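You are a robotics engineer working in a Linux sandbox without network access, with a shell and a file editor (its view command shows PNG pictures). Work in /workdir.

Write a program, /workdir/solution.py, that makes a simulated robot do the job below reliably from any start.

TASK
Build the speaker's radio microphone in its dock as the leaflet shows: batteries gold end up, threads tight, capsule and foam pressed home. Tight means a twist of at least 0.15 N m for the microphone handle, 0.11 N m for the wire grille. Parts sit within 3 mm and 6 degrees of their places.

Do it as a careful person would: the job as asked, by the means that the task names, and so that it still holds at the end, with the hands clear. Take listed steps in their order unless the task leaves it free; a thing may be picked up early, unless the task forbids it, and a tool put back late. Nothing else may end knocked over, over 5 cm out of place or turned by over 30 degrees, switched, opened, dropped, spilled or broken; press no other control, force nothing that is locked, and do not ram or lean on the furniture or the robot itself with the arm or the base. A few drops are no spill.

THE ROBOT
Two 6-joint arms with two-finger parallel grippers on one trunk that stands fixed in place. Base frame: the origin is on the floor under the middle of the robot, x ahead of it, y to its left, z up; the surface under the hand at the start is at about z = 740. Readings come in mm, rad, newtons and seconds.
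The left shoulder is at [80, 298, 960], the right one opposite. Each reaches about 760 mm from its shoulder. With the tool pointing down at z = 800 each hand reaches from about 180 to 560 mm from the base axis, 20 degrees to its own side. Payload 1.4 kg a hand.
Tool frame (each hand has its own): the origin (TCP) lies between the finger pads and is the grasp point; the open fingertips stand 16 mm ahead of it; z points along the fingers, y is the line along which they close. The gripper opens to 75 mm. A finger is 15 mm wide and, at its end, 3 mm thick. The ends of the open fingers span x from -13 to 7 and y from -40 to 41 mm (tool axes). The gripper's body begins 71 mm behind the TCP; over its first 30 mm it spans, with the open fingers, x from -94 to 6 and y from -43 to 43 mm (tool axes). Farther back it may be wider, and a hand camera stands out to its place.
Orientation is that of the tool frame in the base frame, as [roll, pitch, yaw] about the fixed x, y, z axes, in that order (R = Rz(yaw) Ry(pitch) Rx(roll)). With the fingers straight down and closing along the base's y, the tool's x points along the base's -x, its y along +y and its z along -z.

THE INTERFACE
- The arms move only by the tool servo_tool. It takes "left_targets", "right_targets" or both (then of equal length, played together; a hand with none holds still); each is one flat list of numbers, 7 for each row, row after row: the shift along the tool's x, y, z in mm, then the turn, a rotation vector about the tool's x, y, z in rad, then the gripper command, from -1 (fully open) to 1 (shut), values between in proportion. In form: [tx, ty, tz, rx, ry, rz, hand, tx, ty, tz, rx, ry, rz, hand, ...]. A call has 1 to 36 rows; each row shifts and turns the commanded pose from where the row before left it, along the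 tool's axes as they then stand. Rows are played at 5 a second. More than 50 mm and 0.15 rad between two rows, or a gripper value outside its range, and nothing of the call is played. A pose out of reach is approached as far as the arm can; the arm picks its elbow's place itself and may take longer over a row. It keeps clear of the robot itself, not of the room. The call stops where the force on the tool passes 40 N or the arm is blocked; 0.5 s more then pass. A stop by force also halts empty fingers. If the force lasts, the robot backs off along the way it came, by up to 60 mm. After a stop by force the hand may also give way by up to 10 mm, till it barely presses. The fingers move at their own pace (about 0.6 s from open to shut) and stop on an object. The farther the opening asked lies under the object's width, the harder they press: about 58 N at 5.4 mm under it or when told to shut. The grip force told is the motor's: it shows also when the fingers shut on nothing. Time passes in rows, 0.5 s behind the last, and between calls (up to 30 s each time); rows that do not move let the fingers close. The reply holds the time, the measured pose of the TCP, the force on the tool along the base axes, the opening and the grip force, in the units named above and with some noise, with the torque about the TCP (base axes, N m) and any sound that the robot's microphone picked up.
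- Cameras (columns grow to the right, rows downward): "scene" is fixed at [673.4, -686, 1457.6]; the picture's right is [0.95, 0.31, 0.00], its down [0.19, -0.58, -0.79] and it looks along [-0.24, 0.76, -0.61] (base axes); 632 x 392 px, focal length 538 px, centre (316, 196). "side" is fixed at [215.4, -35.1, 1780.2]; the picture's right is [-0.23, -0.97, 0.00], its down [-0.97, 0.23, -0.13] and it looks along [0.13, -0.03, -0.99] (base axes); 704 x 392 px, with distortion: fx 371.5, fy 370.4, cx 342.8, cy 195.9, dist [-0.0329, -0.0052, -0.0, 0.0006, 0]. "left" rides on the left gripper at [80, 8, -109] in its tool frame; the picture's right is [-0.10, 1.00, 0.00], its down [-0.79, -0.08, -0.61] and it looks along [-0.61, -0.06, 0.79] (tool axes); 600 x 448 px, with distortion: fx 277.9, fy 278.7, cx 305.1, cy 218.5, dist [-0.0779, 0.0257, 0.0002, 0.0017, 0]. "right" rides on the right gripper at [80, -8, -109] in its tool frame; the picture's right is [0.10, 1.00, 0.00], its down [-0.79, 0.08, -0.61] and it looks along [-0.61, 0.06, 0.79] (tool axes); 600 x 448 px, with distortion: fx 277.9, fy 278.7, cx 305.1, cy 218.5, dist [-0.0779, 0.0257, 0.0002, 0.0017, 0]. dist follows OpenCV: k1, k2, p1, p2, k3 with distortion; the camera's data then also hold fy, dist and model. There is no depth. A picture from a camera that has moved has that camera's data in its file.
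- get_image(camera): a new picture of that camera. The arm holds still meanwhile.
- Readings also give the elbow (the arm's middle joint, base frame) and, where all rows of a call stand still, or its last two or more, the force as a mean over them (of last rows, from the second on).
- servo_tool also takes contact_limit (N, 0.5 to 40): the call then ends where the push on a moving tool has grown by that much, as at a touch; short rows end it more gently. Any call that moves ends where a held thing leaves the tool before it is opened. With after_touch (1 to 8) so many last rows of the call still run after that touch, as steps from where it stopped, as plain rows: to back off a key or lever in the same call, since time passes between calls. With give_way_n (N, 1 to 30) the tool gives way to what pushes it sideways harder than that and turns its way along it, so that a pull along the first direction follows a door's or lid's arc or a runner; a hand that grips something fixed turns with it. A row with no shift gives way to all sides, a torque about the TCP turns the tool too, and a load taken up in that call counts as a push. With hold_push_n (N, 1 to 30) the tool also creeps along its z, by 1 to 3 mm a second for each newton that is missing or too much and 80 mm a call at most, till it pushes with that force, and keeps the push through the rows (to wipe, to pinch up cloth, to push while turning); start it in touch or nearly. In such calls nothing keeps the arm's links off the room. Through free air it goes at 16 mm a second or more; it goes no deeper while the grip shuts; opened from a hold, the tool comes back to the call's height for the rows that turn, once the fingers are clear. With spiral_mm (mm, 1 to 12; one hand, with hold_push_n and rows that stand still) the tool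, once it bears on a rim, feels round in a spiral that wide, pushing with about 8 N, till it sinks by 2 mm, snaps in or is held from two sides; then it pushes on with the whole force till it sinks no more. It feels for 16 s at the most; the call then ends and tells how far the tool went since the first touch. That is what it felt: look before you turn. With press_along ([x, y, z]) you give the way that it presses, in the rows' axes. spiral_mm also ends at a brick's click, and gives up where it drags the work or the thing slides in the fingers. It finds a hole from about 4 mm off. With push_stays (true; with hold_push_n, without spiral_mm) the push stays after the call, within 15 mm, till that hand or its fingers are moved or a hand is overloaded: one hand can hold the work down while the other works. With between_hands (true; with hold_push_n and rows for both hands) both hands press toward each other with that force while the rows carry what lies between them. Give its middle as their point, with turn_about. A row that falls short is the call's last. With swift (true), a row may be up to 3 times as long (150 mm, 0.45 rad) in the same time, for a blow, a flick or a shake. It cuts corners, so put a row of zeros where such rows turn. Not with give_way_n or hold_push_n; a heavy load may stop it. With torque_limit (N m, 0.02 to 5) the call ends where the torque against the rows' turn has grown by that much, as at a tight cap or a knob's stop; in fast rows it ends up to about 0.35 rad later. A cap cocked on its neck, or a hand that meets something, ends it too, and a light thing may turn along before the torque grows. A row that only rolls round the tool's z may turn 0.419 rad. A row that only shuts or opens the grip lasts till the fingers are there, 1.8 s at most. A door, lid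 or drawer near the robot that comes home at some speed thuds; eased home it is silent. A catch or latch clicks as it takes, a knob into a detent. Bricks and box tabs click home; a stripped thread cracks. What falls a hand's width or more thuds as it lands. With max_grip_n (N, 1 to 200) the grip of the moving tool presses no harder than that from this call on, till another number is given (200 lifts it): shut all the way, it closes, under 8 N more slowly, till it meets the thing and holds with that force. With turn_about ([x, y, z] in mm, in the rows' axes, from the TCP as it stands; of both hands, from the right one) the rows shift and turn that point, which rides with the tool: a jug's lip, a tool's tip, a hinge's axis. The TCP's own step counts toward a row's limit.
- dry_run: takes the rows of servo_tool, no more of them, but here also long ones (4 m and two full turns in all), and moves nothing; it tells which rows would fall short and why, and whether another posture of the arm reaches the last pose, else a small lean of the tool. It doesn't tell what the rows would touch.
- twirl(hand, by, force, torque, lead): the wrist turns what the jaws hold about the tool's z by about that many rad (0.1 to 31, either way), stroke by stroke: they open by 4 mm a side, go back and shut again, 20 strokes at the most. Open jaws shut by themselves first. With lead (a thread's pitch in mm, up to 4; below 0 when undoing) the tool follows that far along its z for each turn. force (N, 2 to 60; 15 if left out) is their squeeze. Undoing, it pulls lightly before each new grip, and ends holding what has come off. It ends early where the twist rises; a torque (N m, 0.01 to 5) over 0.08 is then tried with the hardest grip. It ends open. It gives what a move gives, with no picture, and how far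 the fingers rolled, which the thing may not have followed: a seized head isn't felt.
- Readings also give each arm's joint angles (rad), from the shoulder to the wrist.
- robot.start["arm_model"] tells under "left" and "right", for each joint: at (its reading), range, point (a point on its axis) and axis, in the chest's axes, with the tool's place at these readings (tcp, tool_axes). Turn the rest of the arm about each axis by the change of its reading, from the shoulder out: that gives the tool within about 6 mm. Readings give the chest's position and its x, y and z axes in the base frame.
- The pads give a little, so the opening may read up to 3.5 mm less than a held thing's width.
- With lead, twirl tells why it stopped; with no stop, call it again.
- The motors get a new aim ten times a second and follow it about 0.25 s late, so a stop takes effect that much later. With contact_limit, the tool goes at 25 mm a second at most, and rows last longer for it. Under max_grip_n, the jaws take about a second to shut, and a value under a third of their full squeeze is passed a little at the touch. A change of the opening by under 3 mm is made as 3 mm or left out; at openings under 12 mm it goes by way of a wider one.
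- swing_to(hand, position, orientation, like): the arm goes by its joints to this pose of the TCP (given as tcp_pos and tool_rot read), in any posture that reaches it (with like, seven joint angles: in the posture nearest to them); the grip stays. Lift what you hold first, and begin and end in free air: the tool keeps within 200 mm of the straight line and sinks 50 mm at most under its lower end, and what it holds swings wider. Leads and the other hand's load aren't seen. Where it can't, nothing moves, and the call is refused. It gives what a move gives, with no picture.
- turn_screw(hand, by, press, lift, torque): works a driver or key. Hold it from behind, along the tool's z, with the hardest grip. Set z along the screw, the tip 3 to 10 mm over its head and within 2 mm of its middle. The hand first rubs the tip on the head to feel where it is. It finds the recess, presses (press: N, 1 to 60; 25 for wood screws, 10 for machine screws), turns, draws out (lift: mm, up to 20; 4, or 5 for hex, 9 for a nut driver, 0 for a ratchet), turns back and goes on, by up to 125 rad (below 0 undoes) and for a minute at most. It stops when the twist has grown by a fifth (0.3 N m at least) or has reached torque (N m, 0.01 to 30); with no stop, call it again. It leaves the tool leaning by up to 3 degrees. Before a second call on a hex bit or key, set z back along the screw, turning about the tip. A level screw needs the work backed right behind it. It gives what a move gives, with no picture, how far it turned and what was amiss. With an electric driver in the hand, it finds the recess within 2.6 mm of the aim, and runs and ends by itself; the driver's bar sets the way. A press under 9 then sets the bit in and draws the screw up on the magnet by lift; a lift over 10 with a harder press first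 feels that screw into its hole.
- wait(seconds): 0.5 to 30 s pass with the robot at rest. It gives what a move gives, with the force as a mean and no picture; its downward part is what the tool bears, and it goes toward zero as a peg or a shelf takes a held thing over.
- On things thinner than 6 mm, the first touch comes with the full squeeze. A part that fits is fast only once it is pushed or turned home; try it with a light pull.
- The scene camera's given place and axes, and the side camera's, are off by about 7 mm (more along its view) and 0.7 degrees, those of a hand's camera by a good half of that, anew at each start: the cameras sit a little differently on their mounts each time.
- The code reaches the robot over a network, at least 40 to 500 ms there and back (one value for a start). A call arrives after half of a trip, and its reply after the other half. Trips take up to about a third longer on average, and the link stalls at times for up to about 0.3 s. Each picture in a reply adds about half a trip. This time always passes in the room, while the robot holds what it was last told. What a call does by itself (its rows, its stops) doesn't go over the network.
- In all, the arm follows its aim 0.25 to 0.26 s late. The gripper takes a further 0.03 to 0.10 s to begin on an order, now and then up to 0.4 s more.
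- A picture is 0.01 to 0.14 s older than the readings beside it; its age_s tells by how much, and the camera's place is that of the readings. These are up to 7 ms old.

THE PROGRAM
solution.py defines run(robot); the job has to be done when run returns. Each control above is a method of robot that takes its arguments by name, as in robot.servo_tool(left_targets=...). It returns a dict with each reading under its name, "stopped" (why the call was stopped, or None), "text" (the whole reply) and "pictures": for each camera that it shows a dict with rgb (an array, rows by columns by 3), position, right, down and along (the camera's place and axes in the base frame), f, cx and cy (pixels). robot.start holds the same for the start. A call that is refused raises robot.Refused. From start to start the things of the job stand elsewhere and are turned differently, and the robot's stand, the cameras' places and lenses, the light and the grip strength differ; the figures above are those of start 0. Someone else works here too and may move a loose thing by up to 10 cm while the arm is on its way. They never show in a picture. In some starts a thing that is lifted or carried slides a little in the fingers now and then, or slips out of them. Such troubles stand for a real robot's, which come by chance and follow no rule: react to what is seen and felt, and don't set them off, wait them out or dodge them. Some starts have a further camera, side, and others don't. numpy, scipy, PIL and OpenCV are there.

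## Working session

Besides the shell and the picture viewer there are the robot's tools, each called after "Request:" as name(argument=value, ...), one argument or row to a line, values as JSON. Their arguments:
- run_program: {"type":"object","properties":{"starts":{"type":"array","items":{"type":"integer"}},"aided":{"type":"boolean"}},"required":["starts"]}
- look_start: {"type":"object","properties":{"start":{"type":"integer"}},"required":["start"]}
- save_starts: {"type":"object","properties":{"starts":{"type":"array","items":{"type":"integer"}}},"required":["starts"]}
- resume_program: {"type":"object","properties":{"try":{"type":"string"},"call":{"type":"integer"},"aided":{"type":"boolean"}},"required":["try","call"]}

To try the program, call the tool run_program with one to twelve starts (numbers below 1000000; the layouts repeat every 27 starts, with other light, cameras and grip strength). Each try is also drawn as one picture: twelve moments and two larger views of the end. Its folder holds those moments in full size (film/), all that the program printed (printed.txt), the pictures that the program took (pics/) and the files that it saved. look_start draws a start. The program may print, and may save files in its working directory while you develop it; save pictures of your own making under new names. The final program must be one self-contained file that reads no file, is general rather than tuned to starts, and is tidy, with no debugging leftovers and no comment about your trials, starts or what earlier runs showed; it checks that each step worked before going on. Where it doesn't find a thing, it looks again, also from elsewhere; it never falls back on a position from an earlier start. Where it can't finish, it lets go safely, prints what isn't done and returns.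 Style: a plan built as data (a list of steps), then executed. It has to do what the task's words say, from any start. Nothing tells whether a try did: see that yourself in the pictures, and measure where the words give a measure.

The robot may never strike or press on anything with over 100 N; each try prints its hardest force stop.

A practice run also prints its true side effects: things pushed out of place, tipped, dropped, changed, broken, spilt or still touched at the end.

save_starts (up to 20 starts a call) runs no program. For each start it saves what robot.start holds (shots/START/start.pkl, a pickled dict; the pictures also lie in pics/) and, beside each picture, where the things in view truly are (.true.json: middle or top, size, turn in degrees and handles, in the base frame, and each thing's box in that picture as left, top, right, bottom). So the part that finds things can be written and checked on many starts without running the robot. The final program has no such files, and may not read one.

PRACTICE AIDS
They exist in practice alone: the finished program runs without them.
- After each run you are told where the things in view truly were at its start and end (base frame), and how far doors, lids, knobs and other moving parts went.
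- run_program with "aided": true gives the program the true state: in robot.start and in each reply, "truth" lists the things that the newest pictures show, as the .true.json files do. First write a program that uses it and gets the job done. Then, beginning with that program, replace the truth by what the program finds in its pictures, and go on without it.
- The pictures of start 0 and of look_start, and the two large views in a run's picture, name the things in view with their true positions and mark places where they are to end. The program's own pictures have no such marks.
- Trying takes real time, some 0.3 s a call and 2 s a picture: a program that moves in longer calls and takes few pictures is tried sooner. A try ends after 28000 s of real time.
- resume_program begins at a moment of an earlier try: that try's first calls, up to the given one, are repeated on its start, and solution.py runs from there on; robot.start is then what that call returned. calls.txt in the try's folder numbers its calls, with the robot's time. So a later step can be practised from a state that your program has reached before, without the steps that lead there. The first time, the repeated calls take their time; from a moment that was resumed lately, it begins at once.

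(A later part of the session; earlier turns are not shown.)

```bash
cd /workdir && cat src/d_picture.py src/e_belief.py
```

```text
# ---------------------------------------------------------------- pictures

OPPONENT = np.array([[.4, .4, .4], [.85, -.85, 0], [.5, .5, -1]], np.float32)
WOOD_HUE = np.array([.22, .46])
LIKENESS = np.eye(6)
LIKENESS[[GREEN, GREY, YELLOW, YELLOW, BROWN], [OTHER, OTHER, OTHER, WOOD, WOOD]] = .8, .5, .5, .45, .3


def classify(rgb):
    """Each pixel's colour class, judged by log(red / green) and log(green / blue) against those of the table."""
    light = np.log(cv2.GaussianBlur(rgb.astype(np.float32), (0, 0), .8) + 8)
    hue, wood = light[..., :2] - light[..., 1:], WOOD_HUE
    for radius in (.25, .15, .1):
        near = hue[norm((hue - wood) * [1.5, 1]) < radius]
        wood = np.median(near, 0) if len(near) > 12000 else wood
    a, b = np.moveaxis(hue - wood, -1, 0)
    return np.select([(a < -.42) & (b > -.1), (b > .3) & (a > -.3), (b < -.27) & (b > -.8) & (np.abs(a + .2) < .17),
                      (a - .3 * b > .11) & (b > -.35), (a - .3 * b > -.1) & (b > -.22)],
                     [GREEN, YELLOW, GREY, BROWN, WOOD], OTHER).astype(np.uint8)


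class Picture:
    def __init__(self, data):
        self.rgb = data['rgb']
        self.focal = np.array([data['f'], data.get('fy', data['f'])])
        self.centre = np.array([data['cx'], data['cy']]) - .5
        self.lens = np.array(data.get('dist', np.zeros(5)), float)
        self.size = np.array(self.rgb.shape[1::-1])
        self.tones = cv2.GaussianBlur(self.rgb.astype(np.float32) @ OPPONENT.T, (0, 0), .7)
        self.classes, self.slants = classify(self.rgb), None

    def pixel(self, P):
        depth = np.maximum(P[..., 2], 1.)
        x, y = P[..., 0] / depth, P[..., 1] / depth
        k1, k2, p1, p2, k3 = self.lens
        r = np.minimum(x * x + y * y, 3.)
        d = 1 + r * (k1 + r * (k2 + r * k3))
        return self.centre + self.focal * np.stack([x * d + 2 * p1 * x * y + p2 * (r + 2 * x * x),
                                                    y * d + 2 * p2 * x * y + p1 * (r + 2 * y * y)], -1)

    def ray(self, uv):
        P = np.concatenate([(uv - self.centre) / self.focal, np.ones_like(uv[..., :1])], -1)
        for _ in range(6):
            P[..., :2] += (uv - self.pixel(P)) / self.focal
        return P

    def inside(self, uv, rim=3):
        return ((uv > rim) & (uv < self.size - 1 - rim)).all(-1)

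    def flow(self, M, P):
        """How the pixels of a thing's points move with a small step of that thing: points by 2 by 6."""
        Q = apply(M, P)
        G = (self.pixel(Q[:, None] + .05 * M[:3, :3].T) - self.pixel(Q)[:, None]).transpose(0, 2, 1) / .05
        return np.concatenate([G, np.cross(P[:, None], G)], 2)

    @staticmethod
    def sample(image, uv):
        uv = uv.astype(np.float32)
        return cv2.remap(image, uv[..., 0], uv[..., 1], cv2.INTER_LINEAR, borderMode=cv2.BORDER_REPLICATE)

    def class_at(self, uv):
        u, v = np.moveaxis(np.clip(np.round(uv), 0, self.size - 1).astype(int), -1, 0)
        return self.classes[v, u]

    def find_edges(self, uv, normals, reach):
        """Along each normal, the offset of the most telling colour step, and its strength."""
        s = np.arange(-reach - 1.5, reach + 1.51, .5)
        line = uv[:, None] + s[:, None] * normals[:, None]
        along = (normals[:, ::-1] * [1, -1])[:, None]
        profile = sum(self.sample(self.tones, line + k * along) for k in (-1, 0, 1)) / 3
        g = norm(profile[:, 2:] - profile[:, :-2])
        peak = (g[:, 1:-1] >= g[:, :-2]) & (g[:, 1:-1] > g[:, 2:])
        merit = np.sqrt(g[:, 1:-1]) * peak * np.exp(-.5 * (s[2:-2] / (.6 * reach)) ** 2)
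        i, k = np.arange(len(uv)), merit.argmax(1) + 1
        a, b, c = g[i, k - 1], g[i, k], g[i, k + 1]
        return s[k + 1] + .25 * np.clip((a - c) / np.minimum(a - 2 * b + c, -1e-6), -1, 1), b * (merit.max(1) > 0)

    def match(self, uv, normals, reach):
        """How well an outline fits the picture's edges at each shift of up to `reach` pixels."""
        if self.slants is None:
            gx, gy = (cv2.Sobel(self.tones, -1, *order, scale=.125) for order in ((1, 0), (0, 1)))
            xx, xy, yy = (gx * gx).sum(2), (gx * gy).sum(2), (gy * gy).sum(2)
            total = xx + yy + 1e-6
            shares = [(np.cos(a) ** 2 * xx + np.sin(2 * a) * xy + np.sin(a) ** 2 * yy) / total
                      for a in np.arange(12) * np.pi / 12]
            self.slants = np.array([cv2.GaussianBlur((share ** 4 * np.sqrt(total / (total + 36))).astype(np.float32),
                                                     (0, 0), .8) for share in shares])
        slant = np.round(np.arctan2(normals[:, 1], normals[:, 0]) * 12 / np.pi).astype(int) % 12
        s = np.arange(-reach, reach + 1)
        u, v = (np.clip(np.round(uv[:, [i]]).astype(int) + s, 0, self.size[i] - 1) for i in (0, 1))
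        return self.slants[slant[:, None, None], v[:, :, None], u[:, None, :]].mean(0)
# ---------------------------------------------------------------- what is where

class Belief:
    """One Kalman filter over the arms' reading errors, the cameras' mounts and the poses of all things."""

    def __init__(self):
        self.cov, self.members = np.zeros((0, 0)), []

    def enrol(self, member, count):
        self.cov = np.pad(self.cov, (0, count))
        self.members.append(member)
        return slice(len(self.cov) - count, len(self.cov))

    def snapshot(self):
        return self.cov.copy(), [dict(vars(member)) for member in self.members]

    def restore(self, snapshot):
        self.cov = snapshot[0].copy()
        for member, fields in zip(self.members, snapshot[1]):
            vars(member).update(fields)

    def relation(self, thing, other):
        """How a change of the state steps the thing, in its own axes, against the other."""
        J = thing.jacobian() - (other.jacobian() if other else 0)
        return adjoint(inv(thing.world())) @ J

    def doubt(self, thing, other):
        H = self.relation(thing, other)
        return H @ self.cov @ H.T

    def fuse(self, H, information, pull):
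        PH = self.cov @ H.T
        gain = PH @ np.linalg.inv(np.eye(len(H)) + information @ H @ PH)
        self.cov = self.cov - gain @ information @ PH.T
        self.cov = (self.cov + self.cov.T) / 2
        for member in self.members:
            member.correct(gain @ pull)


class Thing:
    """A rigid thing with a pose on its parent: a hand, another thing, or None for the room."""

    def __init__(self, belief, name, shape=None, pose=None, parent=None):
        self.belief, self.name, self.shape, self.pose, self.parent = belief, name, shape, pose, parent
        self.slot = belief.enrol(self, 6)
        self.seat, self.turned, self.done = None, 0., False

    @property
    def stacked(self):
        return isinstance(self.parent, Thing)

    @property
    def known(self):
        return self.pose is not None and (not self.stacked or self.parent.known)

    def world(self):
        return self.parent.world() @ self.pose if self.parent else self.pose

    def middle(self):
        return apply(self.world(), self.shape.middle)

    def jacobian(self):
        J = self.parent.jacobian() if self.parent else np.zeros((6, len(self.belief.cov)))
        J[:, self.slot] += adjoint(self.world())
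        return J

    def correct(self, change):
        if self.pose is not None:
            self.pose = self.pose @ step(change[self.slot])

    def put(self, parent, pose, sigma, axes=None):
        self.parent, self.pose = parent, pose
        self.belief.cov[self.slot] = self.belief.cov[:, self.slot] = 0
        self.loosen(self.spread(sigma, axes))

    def spread(self, sigma, axes=None):
        """The covariance of shifts and turns about `axes`, a frame on the parent; by default the thing's own."""
        A = np.eye(6) if axes is None else adjoint(inv(self.pose) @ axes)
        return A * np.square(sigma) @ A.T

    def loosen(self, spread):
        self.belief.cov[self.slot, self.slot] += spread

    def play(self):
        """How the thing may have shifted unnoticed: pushed over the table, or slid in the fingers."""
        if self.parent is None:
            return self.spread([3, 3, 0, 0, 0, .06], frame(self.middle()))
        if self.stacked:
            return self.spread([.3, .3, .5, .005, .005, .1])
        return self.spread([2.5, 0, 2.5, .01, .08, .02], frame())

    def lay(self, pose, spread, twist):
        """Takes the thing to rest on the table near that pose."""
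        self.put(None, pose, [spread, spread, .2, .003, .003, twist], frame(apply(pose, self.shape.middle)))
        self.loosen(self.spread([0, 0, 0, 0, 0, .3 * (abs(pose[2, 2]) < .5)]))


Outline = namedtuple('Outline', 'points pixels normals flow contour share')
Fit = namedtuple('Fit', 'step information pull score share count')


class View:
    """A picture from a hand's camera, laid over the belief."""

    def __init__(self, picture, camera, bodies):
        self.picture, self.camera, self.bodies, self.belief = picture, camera, bodies, camera.belief
        self.reading, self.seen = camera.parent.reading, {}

    def placed(self, thing):
        return inv(self.camera.world()) @ thing.world()

    def blockers(self, shape, M, own=None):
        """The other bodies that may stand in the line of sight to a shape."""
        to_camera, middle, found = inv(self.camera.world()), apply(M, shape.middle), []
        for body in self.bodies:
            if body is not own and body.known:
                B = to_camera @ body.world()
                c = apply(B, body.shape.middle)
                t = np.clip(c @ middle / (middle @ middle), 0, 1)
                if norm(c - t * middle) < body.shape.size + t * shape.size + 10:
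                    found.append((body.shape, inv(B)))
        return found

    def setting(self, thing):
        M = self.placed(thing)
        return thing.shape, M, self.blockers(thing.shape, M, thing)

    def hidden(self, P, blockers):
        out = np.zeros(len(P), bool)
        for shape, M in blockers:
            out |= shape.hides(M[:3, 3], apply(M, P), 1.)
        return out

    def outline(self, shape, M, blockers, spacing=2.5):
        pic, middle = self.picture, apply(M, shape.middle)
        if middle[2] < 50 or not pic.inside(pic.pixel(middle), -shape.size * pic.focal[0] / middle[2]):
            return None
        P, D, contour = shape.outline(inv(M)[:3, 3], spacing * middle[2] / pic.focal[0])
        if shape in FINGERS.values():
            keep = contour & (P[:, 2] > -38) & ((np.abs(D[:, 2]) > .1) | (P[:, 2] > 0))
            P, D, contour = P[keep], D[keep], contour[keep]
        uv = pic.pixel(apply(M, P))
        keep = pic.inside(uv) & ~self.hidden(apply(M, P), blockers)
        if keep.sum() < 8:
            return None
        P, D, uv = P[keep], D[keep], uv[keep]
        normals = unit(pic.pixel(apply(M, P + .1 * D)) - uv)[:, ::-1] * [-1, 1]
        flow = (pic.flow(M, P) * normals[:, :, None]).sum(1)
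        flow[:, 5] *= shape.folds > 0
        return Outline(P, uv, normals, flow, contour[keep], keep.mean())

    def search(self, pixels, normals, doubt):
        """The likeliest shift of an outline whose place in the picture has that covariance."""
        reach = int(min(3.5 * np.sqrt(np.linalg.eigvalsh(doubt)[1]) + 2, 60))
        shifts = np.stack(np.meshgrid(*[np.arange(-reach, reach + 1)] * 2), -1)
        distance = (shifts @ np.linalg.inv(doubt + np.eye(2)) * shifts).sum(-1)
        score = self.picture.match(pixels, normals, reach) * (1 - np.minimum(distance, 100) / 100)
        return shifts.reshape(-1, 2)[score.argmax()].astype(float), score.max()

    def align(self, things):
        """Turns a camera that is still poorly known till all outlines fit at once."""
        things = [t for t in things if t.known and self.outline(*self.setting(t), 8)]
        if len(things) < 2:
            return
        anchor = min(things, key=lambda t: np.trace(self.belief.doubt(t, self.camera)[3:5, 3:5]))
        M = self.placed(anchor)
        G = self.picture.flow(M, anchor.shape.middle[None])[0]
        doubt = G @ self.belief.doubt(anchor, self.camera) @ G.T
        if np.trace(doubt) < 2 * 4 ** 2:
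            return
        best, best_score, settings = None, 0, [self.setting(t) for t in things]
        for roll in np.radians(np.arange(-8, 8.1, 2)):
            C = turn(Z, roll)
            for wide in (doubt, 9 * np.eye(2)):
                lines = [o for o in (self.outline(shape, C @ M, blockers, 7) for shape, M, blockers in settings) if o]
                if not lines:
                    break
                pixels = np.vstack([o.pixels for o in lines])
                shift, score = self.search(pixels, np.vstack([o.normals for o in lines]), wide)
                a, b = unit(self.picture.ray(pixels.mean(0) + np.array([0 * shift, shift])))
                C = frame(R=rot(np.cross(a, b))) @ C
            if lines and score > best_score:
                best, best_score = C, score
        if best_score > .2:
            goals = [self.picture.pixel(apply(best @ self.placed(t), t.shape.middle)) for t in things]
            for thing, goal in zip(things, goals):
                self.pin(thing, goal, 6)

    def pin(self, thing, pixel, sigma):
        """Fuses where in the picture the middle of a thing is."""
        M, middle = self.placed(thing), thing.shape.middle
        H = self.picture.flow(M, middle[None])[0] @ self.belief.relation(thing, self.camera)
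        self.belief.fuse(H, np.eye(2) / sigma ** 2, (pixel - self.picture.pixel(apply(M, middle))) / sigma ** 2)

    def colouring(self, shape, M, blockers, pixels):
        """The share of a shape's picture, within those outline pixels, that has the right colour."""
        uv = np.stack(np.meshgrid(*np.linspace(pixels.min(0), pixels.max(0), 18).T), -1).reshape(-1, 2)
        rays, depth, eye = self.picture.ray(uv), apply(M, shape.middle)[2], inv(M)[:3, 3]
        P = apply(inv(M), rays * (depth + 3 * shape.size))
        wanted = shape.colour(eye, P)
        shown = shape.hides(eye, P, -.8) & ~self.hidden(rays * (depth - shape.size / 2), blockers) & (wanted != OTHER)
        return (LIKENESS[wanted, self.picture.class_at(uv)][shown].sum() + 2) / (shown.sum() + 3)

    def fit(self, thing, play=0.):
        """Fits the thing's edges to the picture, from where the belief has it."""
        return self.fit_shape(*self.setting(thing), self.belief.doubt(thing, self.camera) + play)

    def fit_shape(self, shape, M, blockers, S):
        """Fits a shape that stands at M before the camera, give or take the covariance S."""
        line = self.outline(shape, M, blockers)
        if line is None:
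            return None
        G = self.picture.flow(M, line.points.mean(0)[None])[0]
        doubt, d = G @ S @ G.T, np.zeros(6)
        if np.trace(doubt) > 2:
            d = S @ G.T @ np.linalg.solve(doubt + .1 * np.eye(2), self.search(line.pixels, line.normals, doubt)[0])
        unsure = np.sqrt((line.flow @ S * line.flow).sum(1).max())
        for reach in (5, 4, 3, 3, 2, 2)[0 if unsure > 2 else 3:]:
            line = self.outline(shape, M @ step(d), blockers)
            if line is None:
                return None
            offset, strength = self.picture.find_edges(line.pixels, line.normals, reach)
            goal = offset + line.flow @ d
            for _ in range(3):
                miss = goal - line.flow @ d
                weight = 4 * strength ** 2 / (strength ** 2 + 25) / (1 + (miss / (.2 * reach)) ** 2)
                information, pull = line.flow.T * weight @ line.flow, line.flow.T @ (weight * goal)
                d = S @ np.linalg.solve(np.eye(6) + information @ S, pull)
        hits = (np.abs(goal - line.flow @ d) < .8) * strength ** 2 / (strength ** 2 + 16)
        colour = 1 if shape in FINGERS.values() else self.colouring(shape, M @ step(d), blockers, line.pixels)
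        score = np.average(hits, weights=1. + 2 * line.contour) * min(colour / .65, 1)
        return Fit(d, information, pull, score, line.share, len(hits))

    def adopt(self, thing, fit):
        """Fuses a fit, allowing for the errors that all edges of a thing share."""
        M = self.placed(thing)
        middle = apply(M, thing.shape.middle)
        mm = .12 * norm(middle) / self.picture.focal[0]
        angle = mm / min(thing.shape.size, 1.5 * thing.shape.radius)
        sight = M[:3, :3].T @ unit(middle)
        shared = np.diag([mm] * 3 + [angle] * 3) ** 2
        shared[:3, :3] += np.outer(sight, sight) * ((1.5 * angle + thing.shape.vague) * norm(middle)) ** 2
        A = adjoint(frame(thing.shape.middle))
        soften = np.linalg.inv(np.eye(6) + fit.information @ A @ shared @ A.T)
        self.belief.fuse(self.belief.relation(thing, self.camera), soften @ fit.information, soften @ fit.pull)

    def track(self, thing):
        """Fuses the thing's place in this picture if it is recognised, even if it has shifted a little."""
        fit = self.fit(thing)
        if fit and fit.score < .75:
            shifted = self.fit(thing, thing.play())
            if shifted and shifted.score > max(fit.score + .12, .5):
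                thing.loosen(thing.play())
                fit = shifted
        if fit and fit.score > .45 and fit.count > 20:
            self.adopt(thing, fit)
        self.seen[thing] = fit

    def shows(self, thing, share=.5):
        """Tells whether enough of the thing lay in sight to judge it by."""
        fit = self.seen.get(thing)
        return bool(fit) and fit.count > 20 and fit.share > share
```

```bash
cd /workdir && cat src/f_arm.py src/g_cell.py
```

```text
# ---------------------------------------------------------------- an arm and its hand

MOUNTS = {'left': frame([80.2, 8., -109.4], rot([-.4963, -.5472, 1.6014])),
          'right': frame([80.2, -7.9, -108.4], rot([-.5334, -.4836, 1.4152]))}
FULL_OPENING = 75.
WEIGHTS = {'dock': 3.2, 'handle': 1.}
DEAD_BAND = np.array([3, 13, 4, 2, 3.5, 4.5]) * 1e-3
STIFFNESS = np.array([80, 80, 80, 10, 10, 10])
OFFSET_DOUBT = np.array([12, 15, 15, 60, 25, 45]) * 1e-3
SAG, SAG_DOUBT = np.array([0, 1, 1, 8, 8, 0]) * 1e-3, np.array([0, 2, 3, 6, 6, 6]) * 1e-3
SLOP = np.array([1.8, 1, 1, 1.5, 1.5, 2]) * 1e-3
LEANS = frame(R=rot([size * axis for size in (0, .015, .03, .06, .1, .15, .22, .3)
                     for axis in (*turn(Z, np.arange(8) * np.pi / 4)[:, :3, 0], Z, -Z)]))


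class Setback(Exception):
    """An attempt failed in a way that another attempt may mend."""


def hand_balls(opening):
    """Spheres that fill the hand, in tool axes: x, y, z, radius."""
    balls = [(x, y, -86, 16) for x in (-79, -56, -32, -9) for y in (-28, 0, 28)]
    balls += [(-44, 0, -120, 31), (-44, 0, -160, 34), (86, 0, -117, 24)] + [(x, 0, -120, 8) for x in (5, 25, 45)]
    for z, back, inner, r in ((13.7, -5.7, 0, 1.5), (7, -12, .2, 2.1), (-1, -19, .4, 2.7), (-11, -28, .7, 3.5),
                              (-22, -39, 1.5, 5), (-35, -51, 2.5, 7), (-50, -70, 3.6, 10), (-63, -94, 3.6, 13)):
        for x in np.linspace(back + r, 6.7 - r, 2 if z > 10 else 3 if z > -5 else 4):
            balls += [(x, side * (opening / 2 + inner + r), z, r) for side in (-1, 1)]
    return np.array(balls, float)


class Arm:
    """Joint angles `q` here are the links' true angles; `reading` is what the motors tell."""

    def __init__(self, name, start, belief):
        self.name, self.belief, self.side = name, belief, 1 if name == 'left' else -1
        self.chain = Chain(start['arm_model'][name], start['chest position'])
        self.base = Thing(belief, 'base')
        self.base.put(None, frame(self.chain.foot), [12, 10, 6, .008, .012, .002])
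        self.slot = belief.enrol(self, 18)
        belief.cov[self.slot, self.slot] = np.diag(np.r_[OFFSET_DOUBT, SAG_DOUBT, SLOP] ** 2)
        self.errors, self.usual_weight = np.r_[np.zeros(6), SAG, np.zeros(6)], self.chain.weight(self.chain.at)
        self.camera = Thing(belief, 'camera')
        self.camera.put(self, MOUNTS[name], [2.5, 2.5, 4.5, .005, .005, .005])
        self.fingers = {side: Thing(belief, 'finger', shape, frame(), self) for side, shape in FINGERS.items()}
        self.palm = Thing(belief, 'palm', PALM, frame(), self)
        self.reading, self.camera_offsets = self.chain.at, []
        self.load, self.grip, self.opening = None, None, FULL_OPENING
        self.read(start)
        self.has_crept(start['pictures'][name])
        self.aim, self.lag, self.droop = self.reading, np.zeros(6), np.zeros(6)

    def read(self, reply):
        name = self.name
        self.width, self.force = reply[name + '_gripper_width'], np.array(reply[name + '_force'])
        self.twist = reply[name + '_ft_torque'][2]
        self.told = frame(reply[name + '_tcp_pos'], Rotation.from_euler('xyz', reply[name + '_tool_rot']).as_matrix())
        for side, thing in self.fingers.items():
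            thing.pose = frame([0, side * self.width / 2, 0])
        joints, finer = np.array(reply[name + '_joint angles'])[JOINTS], self.chain.ik(self.told)
        self.moved_to(finer if np.abs(finer - joints).max() < .01 else joints)

    def holds(self):
        """Tells whether the fingers stand about as far apart as what they were shut on is wide."""
        return -self.grip.give < self.width - self.grip.width < 5

    def has_crept(self, data):
        """Tells from the camera's place whether the arm has crept since the last reading."""
        axes = rot(rotvec(np.transpose([data['right'], data['down'], data['along']])))
        told = frame(data['position'], axes) @ inv(MOUNTS[self.name])
        self.camera_offsets.append((told - self.told)[:3, 3])
        told = frame(-np.median(self.camera_offsets, 0)) @ told
        return norm(unstep(inv(self.told) @ told) * [1, 1, 1, 150, 150, 150]) > 1.3

    def moved_to(self, reading):
        """The slop in the joints is drawn anew, the more so the farther they went."""
        keep, slop = np.ones(len(self.belief.cov)), np.arange(self.slot.stop - 6, self.slot.stop)
        moved = np.abs(reading - self.reading).max()
        keep[slop] = np.exp(-moved / .4 - min(moved / .05, .15))
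        self.errors = self.errors * keep[self.slot]
        self.belief.cov *= np.outer(keep, keep)
        self.belief.cov[slop, slop] += (1 - keep[slop] ** 2) * SLOP ** 2
        self.reading, self.weight = reading, self.chain.weight(reading) - self.usual_weight
        self.correct(np.zeros(len(keep)))

    def error(self, weight):
        return self.errors[:6] + self.errors[6:12] * weight + self.errors[12:]

    def correct(self, change):
        self.errors = self.errors + change[self.slot]
        self.q = self.reading + self.error(self.weight)
        self.stand = self.base.pose @ frame(-self.chain.foot)
        self.pose, self.twists = self.fk(self.q), adjoint(self.stand) @ self.chain.twists(self.q)

    def world(self):
        return self.pose

    def jacobian(self):
        J = self.base.jacobian()
        J[:, self.slot] = np.c_[self.twists, self.twists * self.weight, self.twists]
        return J

    def fk(self, q):
        return self.stand @ self.chain.fk(q)

    def ik(self, T):
        return self.chain.ik(inv(self.stand) @ T)

    def room(self, q):
        return self.chain.room(q - self.errors[:6])

    def reach(self, T):
        """The joint angles for a tool pose, which is leant a little if it lies just out of reach."""
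        q = self.ik(frame(T[:3, 3]) @ LEANS @ frame(R=T[:3, :3]))
        fine = self.room(q) > .005
        if not fine.any():
            raise Setback(f'the {self.name} hand does not reach')
        return q[fine.argmax()]

    def balls(self, q, opening):
        """Centres of the spheres that fill the hand and the links, and their radii."""
        chain, hand = self.chain, hand_balls(opening)
        L, P = [self.stand @ T for T in chain.links(q)], chain.points
        limbs = [(3, chain.wrist + 62 * chain.axes[4], 42), (3, P[3], 52)]
        limbs += [(2, P[2] + t * (P[3] - P[2]), 42) for t in (0, .25, .5, .75)]
        limbs += [(1, P[1] + t * (P[2] - P[1]), 42) for t in (-.15, .1, .35, .6)]
        centres = np.concatenate([apply(L[5] @ chain.tool, hand[:, :3]),
                                  np.stack([apply(L[k], c) for k, c, _ in limbs], -2)], -2)
        return centres, np.r_[hand[:, 3], [r for _, _, r in limbs]]

    def load_points(self):
        return apply(self.load.pose, self.load.shape.skin) if self.load else None

    def strain(self, q, push):
        """How far the aims must lie off the joints to bear the load and to push with that force, N."""
        tool = self.chain.fk(q)
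        pose, middle = (tool @ self.load.pose, self.load.shape.middle) if self.load else (tool, np.zeros(3))
        lift = WEIGHTS.get(self.load and self.load.name, 0) * Z
        wrench = np.r_[lift + push, np.cross(apply(pose, middle), lift) + np.cross(pose[:3, 3], push)]
        return self.chain.twists(q).T @ wrench / 1000 / STIFFNESS

    def aims(self, path, pace=1., push=0.):
        """The motors' aims, row by row, along a path of joint angles, with friction and droop allowed for.

        `push` is a force downward, or a force vector for each point of the path.
        """
        out, at, lag = [], self.reading, self.lag
        pushes = np.broadcast_to(push if np.ndim(push) else -push * Z, (len(path), 3))
        for q, push in zip(path, pushes):
            goal = q - self.error(self.chain.weight(q) - self.usual_weight)
            lag = np.where(np.abs(goal - at) > .0025, DEAD_BAND * np.sign(goal - at), lag)
            first, last = out[-1] if out else self.aim, goal + lag + self.droop + self.strain(goal, push)
            T = self.chain.fk(np.linspace(first, last, 9))
            shift = norm(np.diff(T[:, :3, 3], axis=0)).max() * 8
            angle = norm(rotvec((inv(T[:-1]) @ T[1:])[:, :3, :3])).max() * 8
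            out += list(np.linspace(first, last, int(max(shift / 40, angle / .135) / pace) + 2)[1:])
            at = goal
        return np.array(out), lag

    def rows(self, poses):
        grip = float(np.clip(1 - 2 * self.opening / FULL_OPENING, -1, 1))
        return [[*map(float, unstep(inv(a) @ b)), grip] for a, b in zip(poses, poses[1:])]
# ---------------------------------------------------------------- the robot at its table

PARTS = ['dock', 'barrel', 'battery', 'battery', 'handle', 'six-sided ring', 'channel ring', 'capsule', 'grille', 'foam']
FIXTURES = ['cell holder', 'capsule holder']
SHELF = block(250, 920, 790, 865, 45)


class Cell:
    """Moves the arms clear of what is known, and keeps the belief up to date from pictures."""

    def __init__(self, robot):
        self.robot, self.belief = robot, Belief()
        self.arms = [Arm(name, robot.start, self.belief) for name in ('left', 'right')]
        self.things = [Thing(self.belief, name, SHAPES[name]) for name in PARTS + FIXTURES]
        self.low, self.high = np.array([150., -450.]), np.array([480., 450.])
        self.reply, self.heard, self.active = robot.start, '', self.arms[0]

    def other(self, arm):
        return self.arms[arm is self.arms[0]]

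    def known(self):
        return [t for t in self.things if t.known]

    def stack(self):
        return [t for t in self.known() if t.name == 'dock' or t.stacked]

    def call(self, control, **arguments):
        try:
            self.reply = getattr(self.robot, control)(**arguments)
        except self.robot.Refused as refusal:
            raise Setback(f'a call was refused: {refusal}') from None
        self.heard += str(self.reply.get('heard', ''))
        for arm in self.arms:
            arm.read(self.reply)
        return self.reply

    def play(self, arm, rows, **options):
        """Plays rows; tells why they stopped, or None."""
        self.active = arm
        for i in range(0, len(rows), 36):
            flat = [number for row in rows[i:i + 36] for number in row]
            stopped = self.call('servo_tool', **{arm.name + '_targets': flat}, **options)['stopped']
            if stopped:
                arm.aim = arm.reading
                return stopped
        return None

    def follow(self, arm, path, pace=1., free=True, push=0., **options):
        """Moves along joint angles. In free air, what the arm misses its goal by is learnt as droop."""
        aims, lag = arm.aims(path, pace, push)
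        stopped = self.play(arm, arm.rows(arm.chain.fk(np.vstack([arm.aim, aims]))), **options)
        arm.lag = lag
        if not stopped:
            arm.aim = aims[-1]
            if free and arm.force[2] < 4:
                miss = path[-1] - arm.q
                arm.droop = np.clip(arm.droop + np.where(np.abs(miss) > .012, .9, .4) * miss, -.06, .06)
        elif 'torque' not in stopped:
            raise Setback(f'the {arm.name} arm was stopped: {stopped}')
        return stopped

    def slide(self, arm, goal, pace=1., **options):
        """Moves the tool along a straight line."""
        start = arm.world()
        swing = rotvec(goal[:3, :3] @ start[:3, :3].T)
        t = np.linspace(0, 1, int(max(norm((goal - start)[:3, 3]) / 20, norm(swing) / .2)) + 2)[1:, None]
        poses = frame(start[:3, 3] + t * (goal - start)[:3, 3], rot(t * swing) @ start[:3, :3])
        return self.follow(arm, [arm.reach(T) for T in poses], pace, **options)

    def settle(self, arm, goal, within=1.5, tries=3):
        for _ in range(tries):
            if norm(unstep(inv(goal) @ arm.world()) * [1, 1, 1, 80, 80, 50]) > within:
                self.follow(arm, [arm.reach(goal)])

    def open(self, arm, opening):
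        arm.opening, arm.grip = min(opening, FULL_OPENING), None
        self.play(arm, arm.rows([frame()] * 2))

    def clasp(self, arm, grip):
        arm.opening, arm.grip = 0, grip
        self.play(arm, arm.rows([frame()] * 2), max_grip_n=grip.force)

    def clearance(self, arm, q, opening, ignore=(), load=None, alone=False):
        """The least gap, mm, between the arm in each posture and everything else; `load` is points in tool axes."""
        P, r = arm.balls(q, opening)
        hand, own = slice(0, len(r) - 10), slice(len(r) - 4, len(r))
        gaps = [(norm(P[:, hand, None] - P[:, None, own]) - r[hand, None] - r[own]).min((1, 2))]
        if load is not None:
            P, r = np.concatenate([apply(arm.fk(q), load), P], 1), np.r_[np.zeros(len(load)), r]
        if not alone:
            other = self.other(arm)
            Q, s = other.balls(other.q, other.width)
            Q, s, big = Q[s > 9], s[s > 9], r > 9
            gaps.append((norm(P[:, big, None] - Q) - r[big, None] - s).min((1, 2)) - 25)
        x, y, height = P[..., 0], P[..., 1], P[..., 2] - TABLE
        beside = np.maximum(self.low[1] - y, y - self.high[1])
        field = np.min([(self.high[0] + 15 + .7 * height - x) * .8, np.maximum(60 - beside, height - 90)], 0)
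        gaps += [(field - r).min(1), (SHELF.gap(P) - r)[:, :-4].min(1)]
        gaps.append((height - r * np.where(r > 4, 1.4, 1))[:, r > 0].min(1) * 2 + 6)
        for thing in self.things:
            if thing.known and thing not in ignore and thing is not arm.load:
                gaps.append((thing.shape.gap(apply(inv(thing.world()), P)) - r).min(1))
        return np.min(gaps, 0)

    def back_off(self, arm):
        """Lifts the hand straight up till it and its load are clear."""
        Q = arm.ik(raised(arm.world(), np.arange(0, 130, 10)))
        Q = Q[np.cumprod(arm.room(Q) > -.02) > 0]
        if len(Q) > 1:
            clear = self.clearance(arm, Q, arm.width, load=arm.load_points()) > 15
            self.follow(arm, Q[:max(clear.argmax() if clear.any() else len(Q), 2) + 1], .4, free=False)

    def route(self, arm, goal):
        """The shortest clear way by the joints to that posture, over up to two stops."""
        start, opening, load = arm.q, max(arm.width, arm.opening), arm.load_points()
        stops = []
        for q in (start, goal):
            T = arm.fk(q)
            inward = unit((arm.base.pose[:3, 3] - T[:3, 3]) * [1, 1, 0])
            stops += [arm.ik(frame(up * Z + back * inward) @ T)
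                      for up, back in ((50, 0), (110, 0), (170, 0), (0, 70), (70, 70), (140, 140), (50, -60))]
            stops += [np.r_[q[0], *bends, np.pi / 2, q[5]] for bends in ((0, 1.7, 1.35), (.1, 1.25, 1.1), (.5, .85, .8))]
        stops = [q for q in stops if arm.room(q) > .02]
        ways = [[]] + [[a] for a in stops] + [[a, b] for a in stops for b in stops if a is not b]
        ways = [np.array([start, *way, goal]) for way in ways]
        ends = self.clearance(arm, np.array([start, goal]), opening, load=load)
        best, best_slack = None, -np.inf
        for way in sorted(ways, key=lambda w: norm(np.diff(w, axis=0) * [1, 1, 1, .6, .6, .3]).sum()):
            Q = np.vstack([np.linspace(a, b, int(np.abs((b - a) * [1, 1, 1, .6, .6, .4]).max() / .04) + 2)
                           for a, b in zip(way, way[1:])])
            P = arm.fk(Q)[:, :3, 3]
            need = np.min([0 * P[:, 0] + 30, *(ends[i] - 3 + .2 * norm(P - P[i]) for i in (0, -1))], 0)
            slack = (self.clearance(arm, Q, opening, load=load) - need).min()
            if load is not None:
                slack = min(slack, (apply(arm.fk(Q), load)[..., 2].min(1) - TABLE - need + 10).min())
            if slack > best_slack:
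                best, best_slack = way[1:], slack
            if slack >= 0:
                break
        if best_slack < -12:
            raise Setback(f'the {arm.name} arm has no clear way')
        return best

    def travel(self, arm, goal):
        self.follow(arm, self.route(arm, goal))

    def park(self, arm):
        goal = arm.ik(frame(arm.base.pose[:3, 3] * [1, 1, 0] + 1010 * Z) @ turn(Z, .9 * arm.side) @ frame(240 * X) @ DOWN)
        if np.abs(goal - arm.q).max() > .2:
            self.travel(arm, goal)

    def bodies(self):
        return self.things + [body for arm in self.arms for body in (arm.palm, *arm.fingers.values())]

    def look(self, arm):
        """Takes a picture and fuses all that is recognised in it."""
        for _ in range(4):
            data = self.robot.get_image(camera=arm.name)['pictures'][arm.name]
            if not arm.has_crept(data):
                break
            self.call('wait', seconds=.5)
        view = View(Picture(data), arm.camera, self.bodies())
        if not arm.load:
            for thing in arm.fingers.values():
                fit = view.fit(thing)
                if fit and fit.score > .6:
                    view.adopt(thing, fit)
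        view.align(self.things)
        for thing in sorted(self.known(), key=lambda t: -t.shape.size / norm(apply(view.placed(t), t.shape.middle))):
            view.track(thing)
        return view
```

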